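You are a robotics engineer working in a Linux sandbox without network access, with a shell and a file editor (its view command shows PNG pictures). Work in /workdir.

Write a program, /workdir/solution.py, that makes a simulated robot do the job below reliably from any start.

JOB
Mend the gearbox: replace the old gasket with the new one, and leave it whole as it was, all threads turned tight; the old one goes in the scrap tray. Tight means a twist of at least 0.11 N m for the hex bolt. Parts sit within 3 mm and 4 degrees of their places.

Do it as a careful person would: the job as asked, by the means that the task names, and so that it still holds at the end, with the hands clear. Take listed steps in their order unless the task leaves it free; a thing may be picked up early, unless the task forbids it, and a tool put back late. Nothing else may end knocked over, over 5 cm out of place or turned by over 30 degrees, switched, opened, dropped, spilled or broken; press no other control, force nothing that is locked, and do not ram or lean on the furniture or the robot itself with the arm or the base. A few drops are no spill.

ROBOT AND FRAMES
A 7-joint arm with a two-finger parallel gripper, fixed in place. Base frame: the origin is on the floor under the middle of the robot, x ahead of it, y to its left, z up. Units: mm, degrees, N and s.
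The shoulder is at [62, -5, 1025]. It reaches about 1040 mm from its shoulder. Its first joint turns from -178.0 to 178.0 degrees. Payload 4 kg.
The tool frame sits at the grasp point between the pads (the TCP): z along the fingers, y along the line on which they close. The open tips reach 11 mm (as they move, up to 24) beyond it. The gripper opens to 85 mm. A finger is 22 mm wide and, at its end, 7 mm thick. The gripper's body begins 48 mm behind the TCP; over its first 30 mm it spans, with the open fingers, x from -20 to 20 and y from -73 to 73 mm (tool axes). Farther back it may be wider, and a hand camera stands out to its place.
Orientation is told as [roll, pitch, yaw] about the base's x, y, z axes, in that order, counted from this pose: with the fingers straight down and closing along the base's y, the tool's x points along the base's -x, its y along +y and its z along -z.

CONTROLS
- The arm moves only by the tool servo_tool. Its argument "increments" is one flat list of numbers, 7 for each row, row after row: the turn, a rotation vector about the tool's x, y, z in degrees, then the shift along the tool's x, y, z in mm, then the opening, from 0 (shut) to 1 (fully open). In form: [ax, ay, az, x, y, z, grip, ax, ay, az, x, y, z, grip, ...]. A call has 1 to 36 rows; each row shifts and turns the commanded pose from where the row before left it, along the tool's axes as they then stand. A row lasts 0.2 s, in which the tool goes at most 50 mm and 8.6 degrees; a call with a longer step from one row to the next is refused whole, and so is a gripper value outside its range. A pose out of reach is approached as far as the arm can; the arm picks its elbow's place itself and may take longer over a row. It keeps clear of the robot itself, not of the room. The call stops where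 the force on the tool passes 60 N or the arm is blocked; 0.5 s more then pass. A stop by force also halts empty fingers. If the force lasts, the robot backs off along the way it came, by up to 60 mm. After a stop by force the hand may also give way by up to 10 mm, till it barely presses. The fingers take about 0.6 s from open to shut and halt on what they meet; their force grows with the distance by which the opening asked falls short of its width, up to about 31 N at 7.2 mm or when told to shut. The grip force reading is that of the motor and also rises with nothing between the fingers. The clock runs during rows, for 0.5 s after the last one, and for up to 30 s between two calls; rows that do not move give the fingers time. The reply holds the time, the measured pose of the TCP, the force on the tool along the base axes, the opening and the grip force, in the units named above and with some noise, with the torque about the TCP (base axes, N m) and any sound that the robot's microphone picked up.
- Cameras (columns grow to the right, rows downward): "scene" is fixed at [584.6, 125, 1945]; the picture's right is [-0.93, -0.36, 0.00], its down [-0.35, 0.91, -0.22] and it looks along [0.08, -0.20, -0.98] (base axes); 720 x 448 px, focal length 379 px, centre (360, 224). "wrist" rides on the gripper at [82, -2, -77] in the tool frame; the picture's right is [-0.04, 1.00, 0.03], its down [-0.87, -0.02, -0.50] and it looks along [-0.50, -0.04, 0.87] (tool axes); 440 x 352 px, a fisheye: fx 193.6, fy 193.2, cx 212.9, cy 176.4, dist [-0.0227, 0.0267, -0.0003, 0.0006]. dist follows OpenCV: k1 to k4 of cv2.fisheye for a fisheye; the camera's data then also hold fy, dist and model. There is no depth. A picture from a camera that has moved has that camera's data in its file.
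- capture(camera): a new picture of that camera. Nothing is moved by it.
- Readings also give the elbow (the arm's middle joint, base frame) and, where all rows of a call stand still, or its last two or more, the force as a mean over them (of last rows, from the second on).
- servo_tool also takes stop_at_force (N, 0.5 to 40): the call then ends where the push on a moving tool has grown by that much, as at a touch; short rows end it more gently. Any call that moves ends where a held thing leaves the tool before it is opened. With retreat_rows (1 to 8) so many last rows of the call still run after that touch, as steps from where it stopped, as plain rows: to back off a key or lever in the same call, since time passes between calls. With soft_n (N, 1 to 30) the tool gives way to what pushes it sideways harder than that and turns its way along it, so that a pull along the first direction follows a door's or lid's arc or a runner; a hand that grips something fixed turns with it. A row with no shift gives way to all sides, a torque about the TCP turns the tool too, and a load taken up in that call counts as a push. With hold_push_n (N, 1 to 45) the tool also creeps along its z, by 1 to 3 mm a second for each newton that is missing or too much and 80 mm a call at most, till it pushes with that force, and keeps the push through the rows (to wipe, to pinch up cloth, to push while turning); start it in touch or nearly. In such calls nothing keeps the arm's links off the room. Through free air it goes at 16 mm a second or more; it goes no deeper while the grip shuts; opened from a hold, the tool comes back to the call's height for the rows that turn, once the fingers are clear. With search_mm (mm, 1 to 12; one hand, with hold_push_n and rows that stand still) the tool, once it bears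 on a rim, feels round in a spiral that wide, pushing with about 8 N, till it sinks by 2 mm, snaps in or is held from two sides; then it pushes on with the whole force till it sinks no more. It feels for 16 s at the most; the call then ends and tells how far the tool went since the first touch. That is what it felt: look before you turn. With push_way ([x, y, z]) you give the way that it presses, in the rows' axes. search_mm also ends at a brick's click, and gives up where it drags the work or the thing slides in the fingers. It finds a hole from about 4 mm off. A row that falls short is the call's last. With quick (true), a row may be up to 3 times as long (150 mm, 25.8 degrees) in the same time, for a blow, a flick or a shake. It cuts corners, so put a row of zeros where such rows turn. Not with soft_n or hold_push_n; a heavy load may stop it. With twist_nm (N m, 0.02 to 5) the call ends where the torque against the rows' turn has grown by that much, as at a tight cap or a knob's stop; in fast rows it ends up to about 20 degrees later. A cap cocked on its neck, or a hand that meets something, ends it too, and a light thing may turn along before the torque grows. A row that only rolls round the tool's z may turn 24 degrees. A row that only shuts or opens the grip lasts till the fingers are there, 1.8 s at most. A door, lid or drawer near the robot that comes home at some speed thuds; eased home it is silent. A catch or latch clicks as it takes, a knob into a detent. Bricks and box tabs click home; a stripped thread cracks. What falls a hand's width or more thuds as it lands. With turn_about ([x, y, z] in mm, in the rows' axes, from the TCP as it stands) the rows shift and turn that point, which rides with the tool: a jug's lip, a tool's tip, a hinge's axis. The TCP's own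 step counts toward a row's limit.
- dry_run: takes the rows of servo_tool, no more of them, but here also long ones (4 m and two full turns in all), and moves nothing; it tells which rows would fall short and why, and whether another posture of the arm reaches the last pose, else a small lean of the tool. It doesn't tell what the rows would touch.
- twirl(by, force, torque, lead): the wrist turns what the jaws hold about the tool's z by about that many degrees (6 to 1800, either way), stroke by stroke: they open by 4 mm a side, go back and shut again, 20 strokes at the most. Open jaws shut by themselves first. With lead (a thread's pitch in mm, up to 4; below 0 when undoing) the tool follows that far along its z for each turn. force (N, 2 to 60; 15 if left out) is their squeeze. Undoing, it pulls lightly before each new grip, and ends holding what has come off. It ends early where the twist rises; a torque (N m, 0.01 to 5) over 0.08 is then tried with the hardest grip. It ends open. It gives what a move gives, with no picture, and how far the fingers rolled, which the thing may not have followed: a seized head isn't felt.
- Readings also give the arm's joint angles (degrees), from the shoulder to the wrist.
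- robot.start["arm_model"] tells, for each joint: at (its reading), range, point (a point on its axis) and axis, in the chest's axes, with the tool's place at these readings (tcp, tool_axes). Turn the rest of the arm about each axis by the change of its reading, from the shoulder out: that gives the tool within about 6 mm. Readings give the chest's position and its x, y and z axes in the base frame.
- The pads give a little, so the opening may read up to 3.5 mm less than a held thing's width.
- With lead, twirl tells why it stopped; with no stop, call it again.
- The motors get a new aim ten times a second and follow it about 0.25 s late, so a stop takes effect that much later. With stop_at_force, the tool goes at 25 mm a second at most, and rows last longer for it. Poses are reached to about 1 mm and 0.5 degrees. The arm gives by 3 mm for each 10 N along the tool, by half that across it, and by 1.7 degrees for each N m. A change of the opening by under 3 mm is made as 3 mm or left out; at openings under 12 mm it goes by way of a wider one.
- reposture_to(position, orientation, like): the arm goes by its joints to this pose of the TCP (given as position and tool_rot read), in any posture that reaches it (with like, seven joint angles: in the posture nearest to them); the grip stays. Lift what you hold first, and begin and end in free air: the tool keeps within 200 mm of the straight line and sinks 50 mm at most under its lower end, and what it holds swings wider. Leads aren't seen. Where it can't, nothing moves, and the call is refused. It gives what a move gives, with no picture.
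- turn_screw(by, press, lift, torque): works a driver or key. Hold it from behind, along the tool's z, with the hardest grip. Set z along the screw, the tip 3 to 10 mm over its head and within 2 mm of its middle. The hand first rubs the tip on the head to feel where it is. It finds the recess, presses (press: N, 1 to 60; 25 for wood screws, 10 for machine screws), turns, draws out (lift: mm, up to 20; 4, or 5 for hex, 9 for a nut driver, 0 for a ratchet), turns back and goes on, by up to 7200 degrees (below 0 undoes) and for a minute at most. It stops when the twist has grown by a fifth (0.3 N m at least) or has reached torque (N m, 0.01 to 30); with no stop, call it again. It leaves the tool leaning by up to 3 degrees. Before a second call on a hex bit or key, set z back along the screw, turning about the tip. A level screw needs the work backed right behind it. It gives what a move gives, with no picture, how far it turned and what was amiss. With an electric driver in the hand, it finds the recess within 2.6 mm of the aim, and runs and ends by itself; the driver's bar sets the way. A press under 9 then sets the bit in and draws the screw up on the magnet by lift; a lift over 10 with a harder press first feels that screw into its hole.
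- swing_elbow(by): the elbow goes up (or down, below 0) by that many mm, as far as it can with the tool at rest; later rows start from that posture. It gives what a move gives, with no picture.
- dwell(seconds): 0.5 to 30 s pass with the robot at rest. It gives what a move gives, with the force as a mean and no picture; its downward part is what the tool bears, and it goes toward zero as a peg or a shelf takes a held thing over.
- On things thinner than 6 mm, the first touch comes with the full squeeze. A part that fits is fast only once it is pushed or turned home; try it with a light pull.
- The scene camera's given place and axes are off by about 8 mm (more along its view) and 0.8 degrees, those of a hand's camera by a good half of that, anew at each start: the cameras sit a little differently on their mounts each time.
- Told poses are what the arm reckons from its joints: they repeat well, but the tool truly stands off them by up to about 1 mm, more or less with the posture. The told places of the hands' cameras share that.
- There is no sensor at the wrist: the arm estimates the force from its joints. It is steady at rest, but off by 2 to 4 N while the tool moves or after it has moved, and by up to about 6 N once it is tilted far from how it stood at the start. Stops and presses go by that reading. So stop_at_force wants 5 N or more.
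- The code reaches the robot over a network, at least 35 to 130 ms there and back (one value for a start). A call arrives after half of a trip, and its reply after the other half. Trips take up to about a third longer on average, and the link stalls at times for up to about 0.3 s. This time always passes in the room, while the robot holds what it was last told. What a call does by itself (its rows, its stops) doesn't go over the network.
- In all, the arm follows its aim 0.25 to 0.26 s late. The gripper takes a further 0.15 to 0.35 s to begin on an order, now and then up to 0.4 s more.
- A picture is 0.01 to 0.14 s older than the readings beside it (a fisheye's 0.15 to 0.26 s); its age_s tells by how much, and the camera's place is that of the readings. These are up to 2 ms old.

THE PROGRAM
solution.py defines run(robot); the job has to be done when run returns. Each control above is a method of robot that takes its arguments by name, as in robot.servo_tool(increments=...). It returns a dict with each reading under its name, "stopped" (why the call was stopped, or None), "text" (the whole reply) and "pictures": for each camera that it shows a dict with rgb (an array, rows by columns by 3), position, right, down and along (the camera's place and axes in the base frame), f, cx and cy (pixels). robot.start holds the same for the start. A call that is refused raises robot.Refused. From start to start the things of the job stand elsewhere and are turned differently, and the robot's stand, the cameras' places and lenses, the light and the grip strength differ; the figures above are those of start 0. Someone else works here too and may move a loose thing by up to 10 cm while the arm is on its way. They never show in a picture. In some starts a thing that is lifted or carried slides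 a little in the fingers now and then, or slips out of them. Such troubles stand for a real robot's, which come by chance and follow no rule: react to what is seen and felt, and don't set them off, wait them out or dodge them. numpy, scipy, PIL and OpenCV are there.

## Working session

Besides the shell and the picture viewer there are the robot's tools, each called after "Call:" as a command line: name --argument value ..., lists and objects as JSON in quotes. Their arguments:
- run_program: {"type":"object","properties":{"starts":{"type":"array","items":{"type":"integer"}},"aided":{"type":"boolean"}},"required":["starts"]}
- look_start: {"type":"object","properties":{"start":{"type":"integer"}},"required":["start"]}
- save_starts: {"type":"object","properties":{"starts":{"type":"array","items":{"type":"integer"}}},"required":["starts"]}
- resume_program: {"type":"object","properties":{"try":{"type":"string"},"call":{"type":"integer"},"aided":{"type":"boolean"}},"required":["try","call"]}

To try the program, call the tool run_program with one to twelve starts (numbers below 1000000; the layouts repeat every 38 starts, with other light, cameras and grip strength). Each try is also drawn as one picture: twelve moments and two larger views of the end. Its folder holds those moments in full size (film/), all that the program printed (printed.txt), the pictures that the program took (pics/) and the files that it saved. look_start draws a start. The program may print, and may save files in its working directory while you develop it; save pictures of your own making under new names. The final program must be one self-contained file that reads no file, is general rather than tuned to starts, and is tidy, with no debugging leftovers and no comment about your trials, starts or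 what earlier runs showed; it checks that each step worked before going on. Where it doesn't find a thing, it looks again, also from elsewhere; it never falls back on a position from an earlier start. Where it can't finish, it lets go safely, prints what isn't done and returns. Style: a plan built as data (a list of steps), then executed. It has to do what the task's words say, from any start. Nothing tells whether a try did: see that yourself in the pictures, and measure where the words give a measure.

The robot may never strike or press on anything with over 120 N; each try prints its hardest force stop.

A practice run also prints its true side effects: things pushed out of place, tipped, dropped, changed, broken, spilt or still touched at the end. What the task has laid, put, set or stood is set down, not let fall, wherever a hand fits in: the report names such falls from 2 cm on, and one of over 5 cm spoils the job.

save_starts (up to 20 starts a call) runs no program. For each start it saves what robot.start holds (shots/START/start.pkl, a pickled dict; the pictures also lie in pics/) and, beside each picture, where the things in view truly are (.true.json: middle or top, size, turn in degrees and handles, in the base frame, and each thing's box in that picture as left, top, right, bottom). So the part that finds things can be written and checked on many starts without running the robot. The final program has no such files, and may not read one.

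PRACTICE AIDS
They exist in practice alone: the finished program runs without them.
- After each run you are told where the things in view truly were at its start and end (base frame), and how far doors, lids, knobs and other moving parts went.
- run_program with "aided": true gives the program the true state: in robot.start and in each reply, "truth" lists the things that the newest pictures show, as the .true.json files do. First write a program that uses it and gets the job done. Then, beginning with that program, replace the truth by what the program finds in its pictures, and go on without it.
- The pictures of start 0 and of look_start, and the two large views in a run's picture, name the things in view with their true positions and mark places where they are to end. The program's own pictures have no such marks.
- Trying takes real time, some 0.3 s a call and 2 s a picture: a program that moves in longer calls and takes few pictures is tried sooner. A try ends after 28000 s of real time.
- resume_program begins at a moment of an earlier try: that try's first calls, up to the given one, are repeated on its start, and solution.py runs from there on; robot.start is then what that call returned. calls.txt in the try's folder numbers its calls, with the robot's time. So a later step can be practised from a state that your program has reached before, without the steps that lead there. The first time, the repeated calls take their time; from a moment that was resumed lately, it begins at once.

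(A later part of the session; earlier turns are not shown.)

Call:
run_program --starts '[412,413,414,415,416,417,410,405,399,396,382,391]'

```text
start 412: the program ran to its end; ended at 1260 s after 362 calls; force stops 0; side effects: none; picture: runs/075_start412/film.png
truly, at the start (base frame, mm): new gasket middle [564.0, 355.0, 809.0], turned -96.0 degrees; side cover middle [555.0, 54.0, 864.0], turned -89.0 degrees; hex bolt middle [591.0, 117.0, 857.0], turned -89.0 degrees; hex bolt middle [509.0, 115.0, 857.0], turned -89.0 degrees; hex bolt middle [589.0, 2.0, 857.0], turned -89.0 degrees; hex bolt middle [516.0, 1.0, 859.0], turned 176.0 degrees; old gasket middle [543.0, 54.0, 844.0], turned -89.0 degrees; scrap top [619.0, -177.0, 795.0], turned -98.0 degrees; bolt block middle [562.0, 194.0, 809.0], turned -125.0 degrees; gasket rest middle [565.0, 360.0, 800.0], turned -99.0 degrees
truly, at the end (base frame, mm): new gasket middle [544.0, 54.0, 844.0], turned -89.0 degrees; side cover middle [555.0, 54.0, 864.0], turned -89.0 degrees; hex bolt middle [591.0, 117.0, 857.0], turned -6.0 degrees; hex bolt middle [509.0, 115.0, 857.0], turned 43.0 degrees; hex bolt middle [589.0, 2.0, 857.0], turned 34.0 degrees; hex bolt middle [516.0, 1.0, 857.0], turned 106.0 degrees; old gasket middle [614.0, -174.0, 796.0], turned -98.0 degrees; scrap top [619.0, -177.0, 795.0], turned -98.0 degrees; bolt block middle [562.0, 194.0, 809.0], turned -125.0 degrees; scrap tray middle [619.0, -177.0, 807.0], turned -98.0 degrees
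truly, parts that move: throttle lever turns from 0 (shut) to 30 (open) degrees: 0 at the start, 0 to 0 on the way, 0 at the end; choke lever turns from 0 (shut) to 45 (open) degrees: -0 at the start, -0 to -0 on the way, -0 at the end; fuel tap turns from 0 (shut) to 60 (open) degrees: 0.1 at the start, 0.1 to 0.1 on the way, 0.1 at the end; ignition switch turns from 0 (shut) to 90 (open) degrees: 0 at the start, 0 to 0 on the way, 0 at the end
The gearbox is mended.

start 413: the program ran to its end; ended at 1454 s after 424 calls; force stops 0; side effects: none; picture: runs/075_start413/film.png
truly, at the start (base frame, mm): new gasket middle [717.0, 208.0, 812.0], turned 94.0 degrees; side cover middle [686.0, -142.0, 870.0], turned -94.0 degrees; hex bolt middle [729.0, -81.0, 862.0], turned -94.0 degrees; hex bolt middle [645.0, -76.0, 864.0], turned 23.0 degrees; hex bolt middle [716.0, -197.0, 863.0], turned -126.0 degrees; hex bolt middle [642.0, -193.0, 862.0], turned -94.0 degrees; old gasket middle [674.0, -141.0, 849.0], turned -94.0 degrees; scrap top [658.0, -389.0, 799.0], turned -94.0 degrees; gasket rest middle [712.0, 197.0, 803.0], turned -81.0 degrees
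truly, at the end (base frame, mm): new gasket middle [674.0, -141.0, 849.0], turned -94.0 degrees; side cover middle [686.0, -142.0, 870.0], turned -94.0 degrees; hex bolt middle [729.0, -81.0, 862.0], turned 95.0 degrees; hex bolt middle [645.0, -76.0, 862.0], turned 110.0 degrees; hex bolt middle [716.0, -197.0, 862.0], turned 62.0 degrees; hex bolt middle [642.0, -193.0, 862.0], turned 160.0 degrees; old gasket middle [657.0, -388.0, 800.0], turned -94.0 degrees; scrap top [658.0, -389.0, 799.0], turned -94.0 degrees; bolt block middle [713.0, 43.0, 809.0], turned -70.0 degrees; gasket rest middle [712.0, 197.0, 803.0], turned -81.0 degrees
truly, parts that move: fuel tap turns from 0 (shut) to 60 (open) degrees: 0.1 at the start, 0.1 to 0.1 on the way, 0.1 at the end; choke lever turns from 0 (shut) to 45 (open) degrees: -0 at the start, -0 to -0 on the way, -0 at the end; throttle lever turns from 0 (shut) to 30 (open) degrees: 0 at the start, 0 to 0 on the way, 0 at the end; ignition switch turns from 0 (shut) to 90 (open) degrees: 0 at the start, 0 to 0 on the way, 0 at the end
Trouble with the step 'put the old gasket in the scrap tray': the old gasket slipped out of the fingers
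The gearbox is mended.

start 414: the program ran to its end; ended at 1178 s after 362 calls; force stops 0; side effects: none; picture: runs/075_start414/film.png
truly, at the start (base frame, mm): new gasket middle [585.0, 251.0, 819.0], turned -81.0 degrees; side cover middle [598.0, -74.0, 877.0], turned -92.0 degrees; hex bolt middle [637.0, -12.0, 871.0], turned 104.0 degrees; hex bolt middle [555.0, -10.0, 871.0], turned 109.0 degrees; hex bolt middle [629.0, -127.0, 870.0], turned 85.0 degrees; hex bolt middle [557.0, -125.0, 871.0], turned -43.0 degrees; old gasket middle [586.0, -73.0, 857.0], turned -92.0 degrees; scrap top [620.0, -321.0, 808.0], turned -88.0 degrees; bolt block middle [582.0, 74.0, 820.0], turned -75.0 degrees; scrap tray middle [620.0, -321.0, 819.0], turned -88.0 degrees
truly, at the end (base frame, mm): new gasket middle [586.0, -73.0, 857.0], turned -92.0 degrees; side cover middle [598.0, -74.0, 877.0], turned -92.0 degrees; hex bolt middle [637.0, -12.0, 869.0], turned 93.0 degrees; hex bolt middle [555.0, -10.0, 869.0], turned 105.0 degrees; hex bolt middle [629.0, -127.0, 869.0], turned 90.0 degrees; hex bolt middle [557.0, -125.0, 869.0], turned -24.0 degrees; old gasket middle [617.0, -320.0, 809.0], turned -87.0 degrees; scrap top [620.0, -321.0, 808.0], turned -88.0 degrees; bolt block middle [582.0, 74.0, 820.0], turned -75.0 degrees; gasket rest middle [589.0, 253.0, 811.0], turned -97.0 degrees
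truly, parts that move: choke lever turns from 0 (shut) to 45 (open) degrees: -0 at the start, -0 to -0 on the way, -0 at the end; fuel tap turns from 0 (shut) to 60 (open) degrees: 0.1 at the start, 0.1 to 0.1 on the way, 0.1 at the end; throttle lever turns from 0 (shut) to 30 (open) degrees: 0 at the start, 0 to 0 on the way, 0 at the end
The gearbox is mended.

start 415: the program ran to its end; ended at 1149 s after 362 calls; force stops 0; side effects: none; picture: runs/075_start415/film.png
truly, at the start (base frame, mm): new gasket middle [596.0, 244.0, 809.0], turned 118.0 degrees; side cover middle [535.0, -90.0, 870.0], turned -93.0 degrees; hex bolt middle [578.0, -27.0, 863.0], turned -145.0 degrees; hex bolt middle [491.0, -22.0, 863.0], turned 133.0 degrees; hex bolt middle [566.0, -148.0, 862.0], turned -93.0 degrees; hex bolt middle [490.0, -143.0, 863.0], turned 154.0 degrees; old gasket middle [522.0, -90.0, 848.0], turned -93.0 degrees; scrap top [582.0, -327.0, 797.0], turned -74.0 degrees
truly, at the end (base frame, mm): new gasket middle [523.0, -90.0, 848.0], turned -93.0 degrees; side cover middle [535.0, -90.0, 870.0], turned -93.0 degrees; hex bolt middle [578.0, -27.0, 862.0], turned -146.0 degrees; hex bolt middle [491.0, -22.0, 862.0], turned 152.0 degrees; hex bolt middle [566.0, -148.0, 862.0], turned -102.0 degrees; hex bolt middle [490.0, -143.0, 862.0], turned 139.0 degrees; old gasket middle [577.0, -328.0, 797.0], turned -74.0 degrees; scrap top [582.0, -327.0, 797.0], turned -74.0 degrees; bolt block middle [579.0, 80.0, 807.0], turned -93.0 degrees; gasket rest middle [605.0, 241.0, 800.0], turned -84.0 degrees
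truly, parts that move: throttle lever turns from 0 (shut) to 30 (open) degrees: 0 at the start, 0 to 0 on the way, 0 at the end; choke lever turns from 0 (shut) to 45 (open) degrees: -0 at the start, -0 to -0 on the way, -0 at the end; fuel tap turns from 0 (shut) to 60 (open) degrees: 0.1 at the start, 0.1 to 0.1 on the way, 0.1 at the end; ignition switch turns from 0 (shut) to 90 (open) degrees: 0 at the start, 0 to 0 on the way, 0 at the end
The gearbox is mended.

start 416: the program ran to its end; ended at 1487 s after 385 calls; force stops 0; side effects: none; picture: runs/075_start416/film.png
truly, at the start (base frame, mm): new gasket middle [688.0, 206.0, 811.0], turned -120.0 degrees; side cover middle [644.0, -110.0, 870.0], turned -90.0 degrees; hex bolt middle [683.0, -45.0, 862.0], turned -90.0 degrees; hex bolt middle [598.0, -45.0, 864.0], turned 116.0 degrees; hex bolt middle [678.0, -165.0, 864.0], turned 28.0 degrees; hex bolt middle [603.0, -165.0, 863.0], turned -144.0 degrees; old gasket middle [632.0, -110.0, 849.0], turned -90.0 degrees; scrap top [648.0, -337.0, 797.0], turned -91.0 degrees; gasket rest middle [690.0, 209.0, 802.0], turned -107.0 degrees; bolt block middle [674.0, 73.0, 808.0], turned -110.0 degrees
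truly, at the end (base frame, mm): new gasket middle [632.0, -110.0, 849.0], turned -90.0 degrees; side cover middle [644.0, -110.0, 870.0], turned -90.0 degrees; hex bolt middle [683.0, -45.0, 862.0], turned 17.0 degrees; hex bolt middle [598.0, -45.0, 862.0], turned -105.0 degrees; hex bolt middle [678.0, -165.0, 862.0], turned 118.0 degrees; hex bolt middle [603.0, -165.0, 862.0], turned -35.0 degrees; old gasket middle [643.0, -336.0, 798.0], turned -90.0 degrees; scrap top [648.0, -337.0, 797.0], turned -91.0 degrees; bolt block middle [674.0, 73.0, 808.0], turned -110.0 degrees; gasket rest middle [690.0, 209.0, 802.0], turned -107.0 degrees
truly, parts that move: choke lever turns from 0 (shut) to 45 (open) degrees: -0 at the start, -0 to -0 on the way, -0 at the end; fuel tap turns from 0 (shut) to 60 (open) degrees: 0.1 at the start, 0.1 to 0.1 on the way, 0.1 at the end; throttle lever turns from 0 (shut) to 30 (open) degrees: 0 at the start, 0 to 0 on the way, 0 at the end; ignition switch turns from 0 (shut) to 90 (open) degrees: 0 at the start, 0 to 0 on the way, 0 at the end
The gearbox is mended.

start 417: the program ran to its end; ended at 1220 s after 362 calls; force stops 0; side effects: none; picture: runs/075_start417/film.png
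truly, at the start (base frame, mm): new gasket middle [779.0, 269.0, 816.0], turned -95.0 degrees; side cover middle [700.0, -12.0, 877.0], turned -93.0 degrees; hex bolt middle [743.0, 51.0, 869.0], turned -93.0 degrees; hex bolt middle [657.0, 55.0, 869.0], turned -93.0 degrees; hex bolt middle [732.0, -69.0, 869.0], turned -93.0 degrees; hex bolt middle [657.0, -65.0, 869.0], turned -93.0 degrees; old gasket middle [688.0, -12.0, 856.0], turned -93.0 degrees; scrap top [676.0, -239.0, 804.0], turned -100.0 degrees
truly, at the end (base frame, mm): new gasket middle [689.0, -11.0, 856.0], turned -93.0 degrees; side cover middle [700.0, -12.0, 877.0], turned -93.0 degrees; hex bolt middle [743.0, 51.0, 869.0], turned -8.0 degrees; hex bolt middle [657.0, 55.0, 869.0], turned 7.0 degrees; hex bolt middle [732.0, -69.0, 869.0], turned -20.0 degrees; hex bolt middle [657.0, -65.0, 869.0], turned -14.0 degrees; old gasket middle [671.0, -238.0, 805.0], turned -100.0 degrees; scrap top [676.0, -239.0, 804.0], turned -100.0 degrees; bolt block middle [746.0, 141.0, 819.0], turned 72.0 degrees; scrap tray middle [676.0, -239.0, 815.0], turned -100.0 degrees
truly, parts that move: fuel tap turns from 0 (shut) to 60 (open) degrees: 0.1 at the start, 0.1 to 0.1 on the way, 0.1 at the end; choke lever turns from 0 (shut) to 45 (open) degrees: -0 at the start, -0 to -0 on the way, -0 at the end; throttle lever turns from 0 (shut) to 30 (open) degrees: 0 at the start, 0 to 0 on the way, 0 at the end; ignition switch turns from 0 (shut) to 90 (open) degrees: 0 at the start, 0 to 0 on the way, 0 at the end
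The gearbox is mended.

start 410: the program ran to its end; ended at 1400 s after 385 calls; force stops 0; side effects: none; picture: runs/075_start410/film.png
truly, at the start (base frame, mm): new gasket middle [499.0, 419.0, 812.0], turned 136.0 degrees; side cover middle [569.0, 108.0, 868.0], turned -85.0 degrees; hex bolt middle [601.0, 173.0, 860.0], turned -85.0 degrees; hex bolt middle [519.0, 166.0, 861.0], turned -62.0 degrees; hex bolt middle [607.0, 59.0, 860.0], turned -85.0 degrees; hex bolt middle [535.0, 52.0, 860.0], turned -85.0 degrees; old gasket middle [557.0, 106.0, 847.0], turned -85.0 degrees; scrap top [562.0, -129.0, 798.0], turned -82.0 degrees; bolt block middle [595.0, 246.0, 810.0], turned -78.0 degrees; gasket rest middle [506.0, 420.0, 803.0], turned -63.0 degrees; scrap tray middle [562.0, -129.0, 810.0], turned -82.0 degrees
truly, at the end (base frame, mm): new gasket middle [557.0, 106.0, 847.0], turned -84.0 degrees; side cover middle [569.0, 108.0, 868.0], turned -85.0 degrees; hex bolt middle [601.0, 173.0, 860.0], turned 123.0 degrees; hex bolt middle [519.0, 166.0, 860.0], turned 85.0 degrees; hex bolt middle [607.0, 59.0, 860.0], turned 159.0 degrees; hex bolt middle [535.0, 52.0, 860.0], turned 127.0 degrees; old gasket middle [558.0, -128.0, 799.0], turned -82.0 degrees; scrap top [562.0, -129.0, 798.0], turned -82.0 degrees; scrap tray middle [562.0, -129.0, 810.0], turned -82.0 degrees; bolt block middle [595.0, 246.0, 810.0], turned -78.0 degrees
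truly, parts that move: fuel tap turns from 0 (shut) to 60 (open) degrees: 0.1 at the start, 0.1 to 0.1 on the way, 0.1 at the end; choke lever turns from 0 (shut) to 45 (open) degrees: -0 at the start, -0 to -0 on the way, -0 at the end; throttle lever turns from 0 (shut) to 30 (open) degrees: 0 at the start, 0 to 0 on the way, 0 at the end
The gearbox is mended.

start 405: the program ran to its end; ended at 1389 s after 372 calls; force stops 0; side effects: none; picture: runs/075_start405/film.png
truly, at the start (base frame, mm): new gasket middle [738.0, 235.0, 813.0], turned 82.0 degrees; side cover middle [673.0, -49.0, 871.0], turned -91.0 degrees; hex bolt middle [713.0, 14.0, 864.0], turned -71.0 degrees; hex bolt middle [629.0, 15.0, 865.0], turned 143.0 degrees; old gasket middle [661.0, -49.0, 850.0], turned -91.0 degrees; scrap top [706.0, -292.0, 801.0], turned -101.0 degrees; bolt block middle [645.0, 126.0, 812.0], turned -107.0 degrees
truly, at the end (base frame, mm): new gasket middle [661.0, -49.0, 850.0], turned -91.0 degrees; side cover middle [673.0, -49.0, 871.0], turned -91.0 degrees; hex bolt middle [713.0, 14.0, 863.0], turned 165.0 degrees; hex bolt middle [629.0, 15.0, 863.0], turned -4.0 degrees; hex bolt middle [706.0, -103.0, 863.0], turned 124.0 degrees; hex bolt middle [632.0, -101.0, 863.0], turned 155.0 degrees; old gasket middle [701.0, -290.0, 801.0], turned -101.0 degrees; scrap top [706.0, -292.0, 801.0], turned -101.0 degrees; bolt block middle [645.0, 126.0, 812.0], turned -107.0 degrees
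truly, parts that move: fuel tap turns from 0 (shut) to 60 (open) degrees: 0.1 at the start, 0.1 to 0.1 on the way, 0.1 at the end; choke lever turns from 0 (shut) to 45 (open) degrees: -0 at the start, -0 to -0 on the way, -0 at the end; throttle lever turns from 0 (shut) to 30 (open) degrees: 0 at the start, 0 to 0 on the way, 0 at the end; ignition switch turns from 0 (shut) to 90 (open) degrees: 0 at the start, 0 to 0 on the way, 0 at the end
The gearbox is mended.

start 399: the program ran to its end; ended at 1318 s after 389 calls; force stops 0; side effects: none; picture: runs/075_start399/film.png
truly, at the start (base frame, mm): new gasket middle [718.0, 193.0, 818.0], turned 43.0 degrees; side cover middle [671.0, -115.0, 876.0], turned -95.0 degrees; hex bolt middle [716.0, -55.0, 868.0], turned -95.0 degrees; hex bolt middle [632.0, -47.0, 868.0], turned -95.0 degrees; hex bolt middle [699.0, -172.0, 869.0], turned -122.0 degrees; hex bolt middle [626.0, -165.0, 869.0], turned -78.0 degrees; old gasket middle [659.0, -114.0, 855.0], turned -95.0 degrees; scrap top [649.0, -362.0, 805.0], turned -107.0 degrees
truly, at the end (base frame, mm): new gasket middle [659.0, -114.0, 855.0], turned -96.0 degrees; side cover middle [671.0, -115.0, 876.0], turned -96.0 degrees; hex bolt middle [716.0, -55.0, 868.0], turned 74.0 degrees; hex bolt middle [632.0, -47.0, 868.0], turned 97.0 degrees; hex bolt middle [699.0, -172.0, 868.0], turned 78.0 degrees; hex bolt middle [626.0, -165.0, 868.0], turned 61.0 degrees; old gasket middle [642.0, -361.0, 805.0], turned -105.0 degrees; scrap top [649.0, -361.0, 805.0], turned -107.0 degrees; bolt block middle [733.0, 60.0, 816.0], turned -65.0 degrees; gasket rest middle [696.0, 199.0, 809.0], turned -128.0 degrees
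truly, parts that move: fuel tap turns from 0 (shut) to 60 (open) degrees: 0.1 at the start, 0.1 to 0.1 on the way, 0.1 at the end; choke lever turns from 0 (shut) to 45 (open) degrees: -0 at the start, -0 to -0 on the way, -0 at the end; throttle lever turns from 0 (shut) to 30 (open) degrees: 0 at the start, 0 to 0 on the way, 0 at the end; ignition switch turns from 0 (shut) to 90 (open) degrees: 0 at the start, 0 to 0 on the way, 0 at the end
Trouble with the step 'take the cover off': the cover slipped out of the fingers
The gearbox is mended.

start 396: the program ran to its end; ended at 1260 s after 375 calls; force stops 0; side effects: none; picture: runs/075_start396/film.png
truly, at the start (base frame, mm): new gasket middle [656.0, 206.0, 824.0], turned -90.0 degrees; side cover middle [672.0, -84.0, 883.0], turned -87.0 degrees; hex bolt middle [707.0, -18.0, 875.0], turned -87.0 degrees; hex bolt middle [623.0, -23.0, 876.0], turned -169.0 degrees; hex bolt middle [708.0, -136.0, 876.0], turned 42.0 degrees; hex bolt middle [634.0, -140.0, 875.0], turned 84.0 degrees; old gasket middle [660.0, -85.0, 862.0], turned -87.0 degrees; scrap top [713.0, -313.0, 811.0], turned -75.0 degrees; bolt block middle [671.0, 67.0, 822.0], turned -79.0 degrees
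truly, at the end (base frame, mm): new gasket middle [660.0, -84.0, 862.0], turned -87.0 degrees; side cover middle [672.0, -85.0, 883.0], turned -87.0 degrees; hex bolt middle [707.0, -18.0, 875.0], turned -122.0 degrees; hex bolt middle [623.0, -23.0, 875.0], turned -178.0 degrees; hex bolt middle [708.0, -136.0, 875.0], turned -18.0 degrees; hex bolt middle [634.0, -140.0, 875.0], turned 49.0 degrees; old gasket middle [711.0, -313.0, 812.0], turned -76.0 degrees; scrap top [713.0, -313.0, 811.0], turned -75.0 degrees; bolt block middle [671.0, 67.0, 822.0], turned -79.0 degrees; gasket rest middle [661.0, 210.0, 816.0], turned -74.0 degrees
truly, parts that move: choke lever turns from 0 (shut) to 45 (open) degrees: -0 at the start, -0 to -0 on the way, -0 at the end; fuel tap turns from 0 (shut) to 60 (open) degrees: 0.1 at the start, 0.1 to 0.1 on the way, 0.1 at the end; throttle lever turns from 0 (shut) to 30 (open) degrees: 0 at the start, 0 to 0 on the way, 0 at the end; ignition switch turns from 0 (shut) to 90 (open) degrees: 0 at the start, 0 to 0 on the way, 0 at the end
The gearbox is mended.

start 382: the program ran to its end; ended at 1283 s after 362 calls; force stops 0; side effects: none; picture: runs/075_start382/film.png
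truly, at the start (base frame, mm): new gasket middle [745.0, 339.0, 815.0], turned 71.0 degrees; side cover middle [693.0, -19.0, 875.0], turned -93.0 degrees; hex bolt middle [736.0, 43.0, 869.0], turned 99.0 degrees; hex bolt middle [651.0, 48.0, 869.0], turned 159.0 degrees; hex bolt middle [724.0, -75.0, 867.0], turned -93.0 degrees; hex bolt middle [650.0, -71.0, 868.0], turned 158.0 degrees; old gasket middle [681.0, -18.0, 854.0], turned -93.0 degrees; scrap top [708.0, -275.0, 803.0], turned -103.0 degrees
truly, at the end (base frame, mm): new gasket middle [681.0, -18.0, 854.0], turned -93.0 degrees; side cover middle [693.0, -19.0, 875.0], turned -93.0 degrees; hex bolt middle [736.0, 43.0, 867.0], turned -144.0 degrees; hex bolt middle [651.0, 48.0, 867.0], turned -47.0 degrees; hex bolt middle [724.0, -75.0, 867.0], turned 130.0 degrees; hex bolt middle [650.0, -71.0, 867.0], turned -72.0 degrees; old gasket middle [705.0, -274.0, 804.0], turned -102.0 degrees; scrap top [708.0, -275.0, 803.0], turned -103.0 degrees
truly, parts that move: fuel tap turns from 0 (shut) to 60 (open) degrees: 0.1 at the start, 0.1 to 0.1 on the way, 0.1 at the end; choke lever turns from 0 (shut) to 45 (open) degrees: -0 at the start, -0 to -0 on the way, -0 at the end; throttle lever turns from 0 (shut) to 30 (open) degrees: 0 at the start, 0 to 0 on the way, 0 at the end; ignition switch turns from 0 (shut) to 90 (open) degrees: 0 at the start, 0 to 0 on the way, 0 at the end
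The gearbox is mended.

start 391: the program ran to its end; ended at 1279 s after 374 calls; force stops 0; side effects: none; picture: runs/075_start391/film.png
truly, at the start (base frame, mm): new gasket middle [719.0, 204.0, 808.0], turned -133.0 degrees; side cover middle [667.0, -149.0, 864.0], turned -92.0 degrees; hex bolt middle [707.0, -88.0, 856.0], turned -92.0 degrees; hex bolt middle [625.0, -85.0, 858.0], turned 32.0 degrees; hex bolt middle [699.0, -203.0, 858.0], turned 11.0 degrees; hex bolt middle [627.0, -200.0, 858.0], turned 89.0 degrees; old gasket middle [656.0, -149.0, 843.0], turned -92.0 degrees; scrap top [712.0, -383.0, 794.0], turned -72.0 degrees; bolt block middle [639.0, 35.0, 806.0], turned -68.0 degrees; gasket rest middle [723.0, 205.0, 799.0], turned -119.0 degrees
truly, at the end (base frame, mm): new gasket middle [656.0, -149.0, 843.0], turned -92.0 degrees; side cover middle [668.0, -149.0, 864.0], turned -92.0 degrees; hex bolt middle [707.0, -88.0, 856.0], turned -141.0 degrees; hex bolt middle [625.0, -85.0, 856.0], turned -58.0 degrees; hex bolt middle [699.0, -203.0, 856.0], turned 23.0 degrees; hex bolt middle [627.0, -200.0, 856.0], turned -1.0 degrees; old gasket middle [707.0, -383.0, 795.0], turned -72.0 degrees; scrap top [712.0, -383.0, 794.0], turned -72.0 degrees; bolt block middle [639.0, 35.0, 806.0], turned -68.0 degrees
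truly, parts that move: fuel tap turns from 0 (shut) to 60 (open) degrees: 0.1 at the start, 0.1 to 0.1 on the way, 0.1 at the end; choke lever turns from 0 (shut) to 45 (open) degrees: -0 at the start, -0 to -0 on the way, -0 at the end; throttle lever turns from 0 (shut) to 30 (open) degrees: 0 at the start, 0 to 0 on the way, 0 at the end; ignition switch turns from 0 (shut) to 90 (open) degrees: 0 at the start, 0 to 0 on the way, 0 at the end
The gearbox is mended.
```

```bash
cd /workdir && cmp solution.py final_v2.py && echo same && python3 - <<'F'
import cv2,glob,numpy as np
ims=[]
for d in sorted(glob.glob('/workdir/runs/075_*')):
    im=cv2.imread(d+'/film.png')[600:840,720:1240].copy()
    cv2.putText(im,d[-3:],(5,230),0,0.8,(255,255,255),2); ims.append(im)
cv2.imwrite('/workdir/tmp/ends_075.png',np.vstack([np.hstack(ims[i:i+3]) for i in range(0,12,3)]))
F
tail -42 solution.py
```

```text
same

PLAN = [
    ("raise the arm", Job.raise_arm),
    ("find the things on the bench", Job.survey),
    ("calibrate the hand camera", Job.calibrate),
    ("measure the gearbox", Job.measure_gearbox),
    ("note how the cover sits", Job.learn_cover),
    *[(f"undo bolt {n + 1}", Job.undo_bolt, n) for n in BOLTS],
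    ("take the cover off", Job.take_cover_off),
    ("put the old gasket in the scrap tray", Job.scrap_old_gasket),
    ("lay the new gasket on the housing", Job.lay_new_gasket),
    ("put the cover back", Job.refit_cover),
    *[(f"screw bolt {n + 1} in", Job.screw_in_bolt, n) for n in BOLTS],
    *[(f"tighten bolt {n + 1}", Job.tighten_bolt, n) for n in BOLTS],
    *[(f"give bolt {n + 1} its last turn", Job.wring_bolt, n) for n in BOLTS],
    ("inspect the work", Job.inspect),
    ("take the hand away", Job.stand_clear),
]
ATTEMPTS = 5
FAILED_FIT = (ValueError, cv2.error)  # raised on a picture that shows too little to fit anything to


def attempt(job, title, action, *arguments):
    """Whether the step got done, in a few attempts that each begin with an empty hand."""
    for _ in range(ATTEMPTS):
        try:
            job.empty_hand()
            action(job, *arguments)
            return True
        except (Unfinished, job.arm.robot.Refused, *FAILED_FIT) as trouble:
            print(f"Trouble with the step '{title}': {trouble}")
    return False


def run(robot):
    job = Job(robot)
    for number, step in enumerate(PLAN):
        if not attempt(job, *step):
            attempt(job, *PLAN[-1])
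            print("Not done: " + "; ".join(title for title, *_ in PLAN[number:-1] or [step]))
            return
    print("The gearbox is mended.")
```

View /workdir/tmp/ends_075.png

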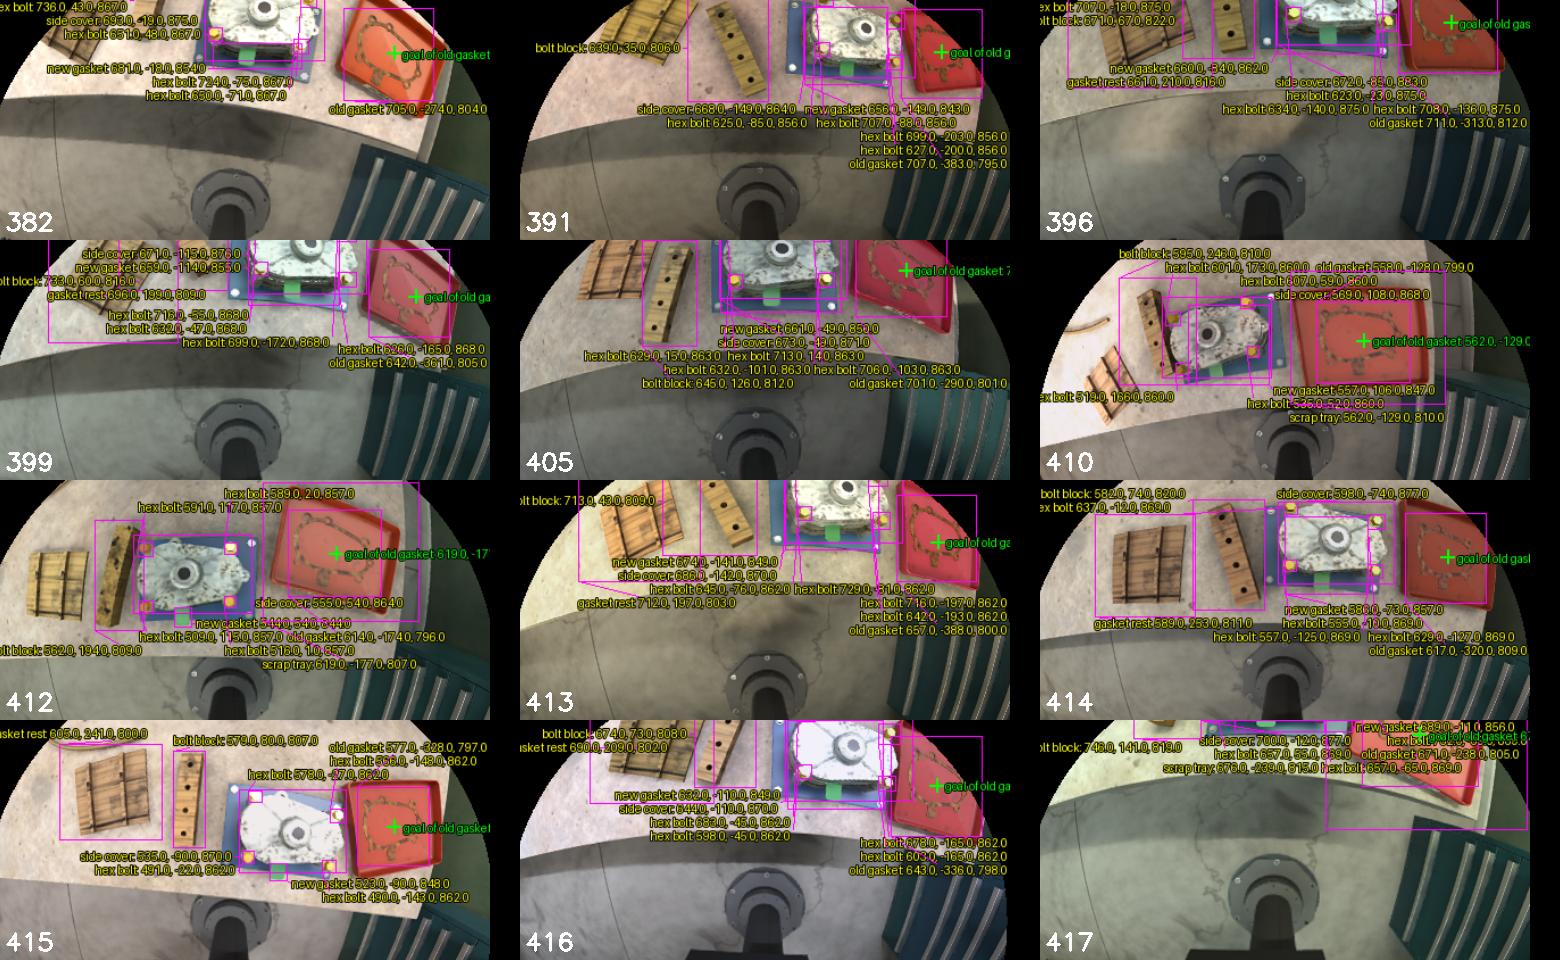

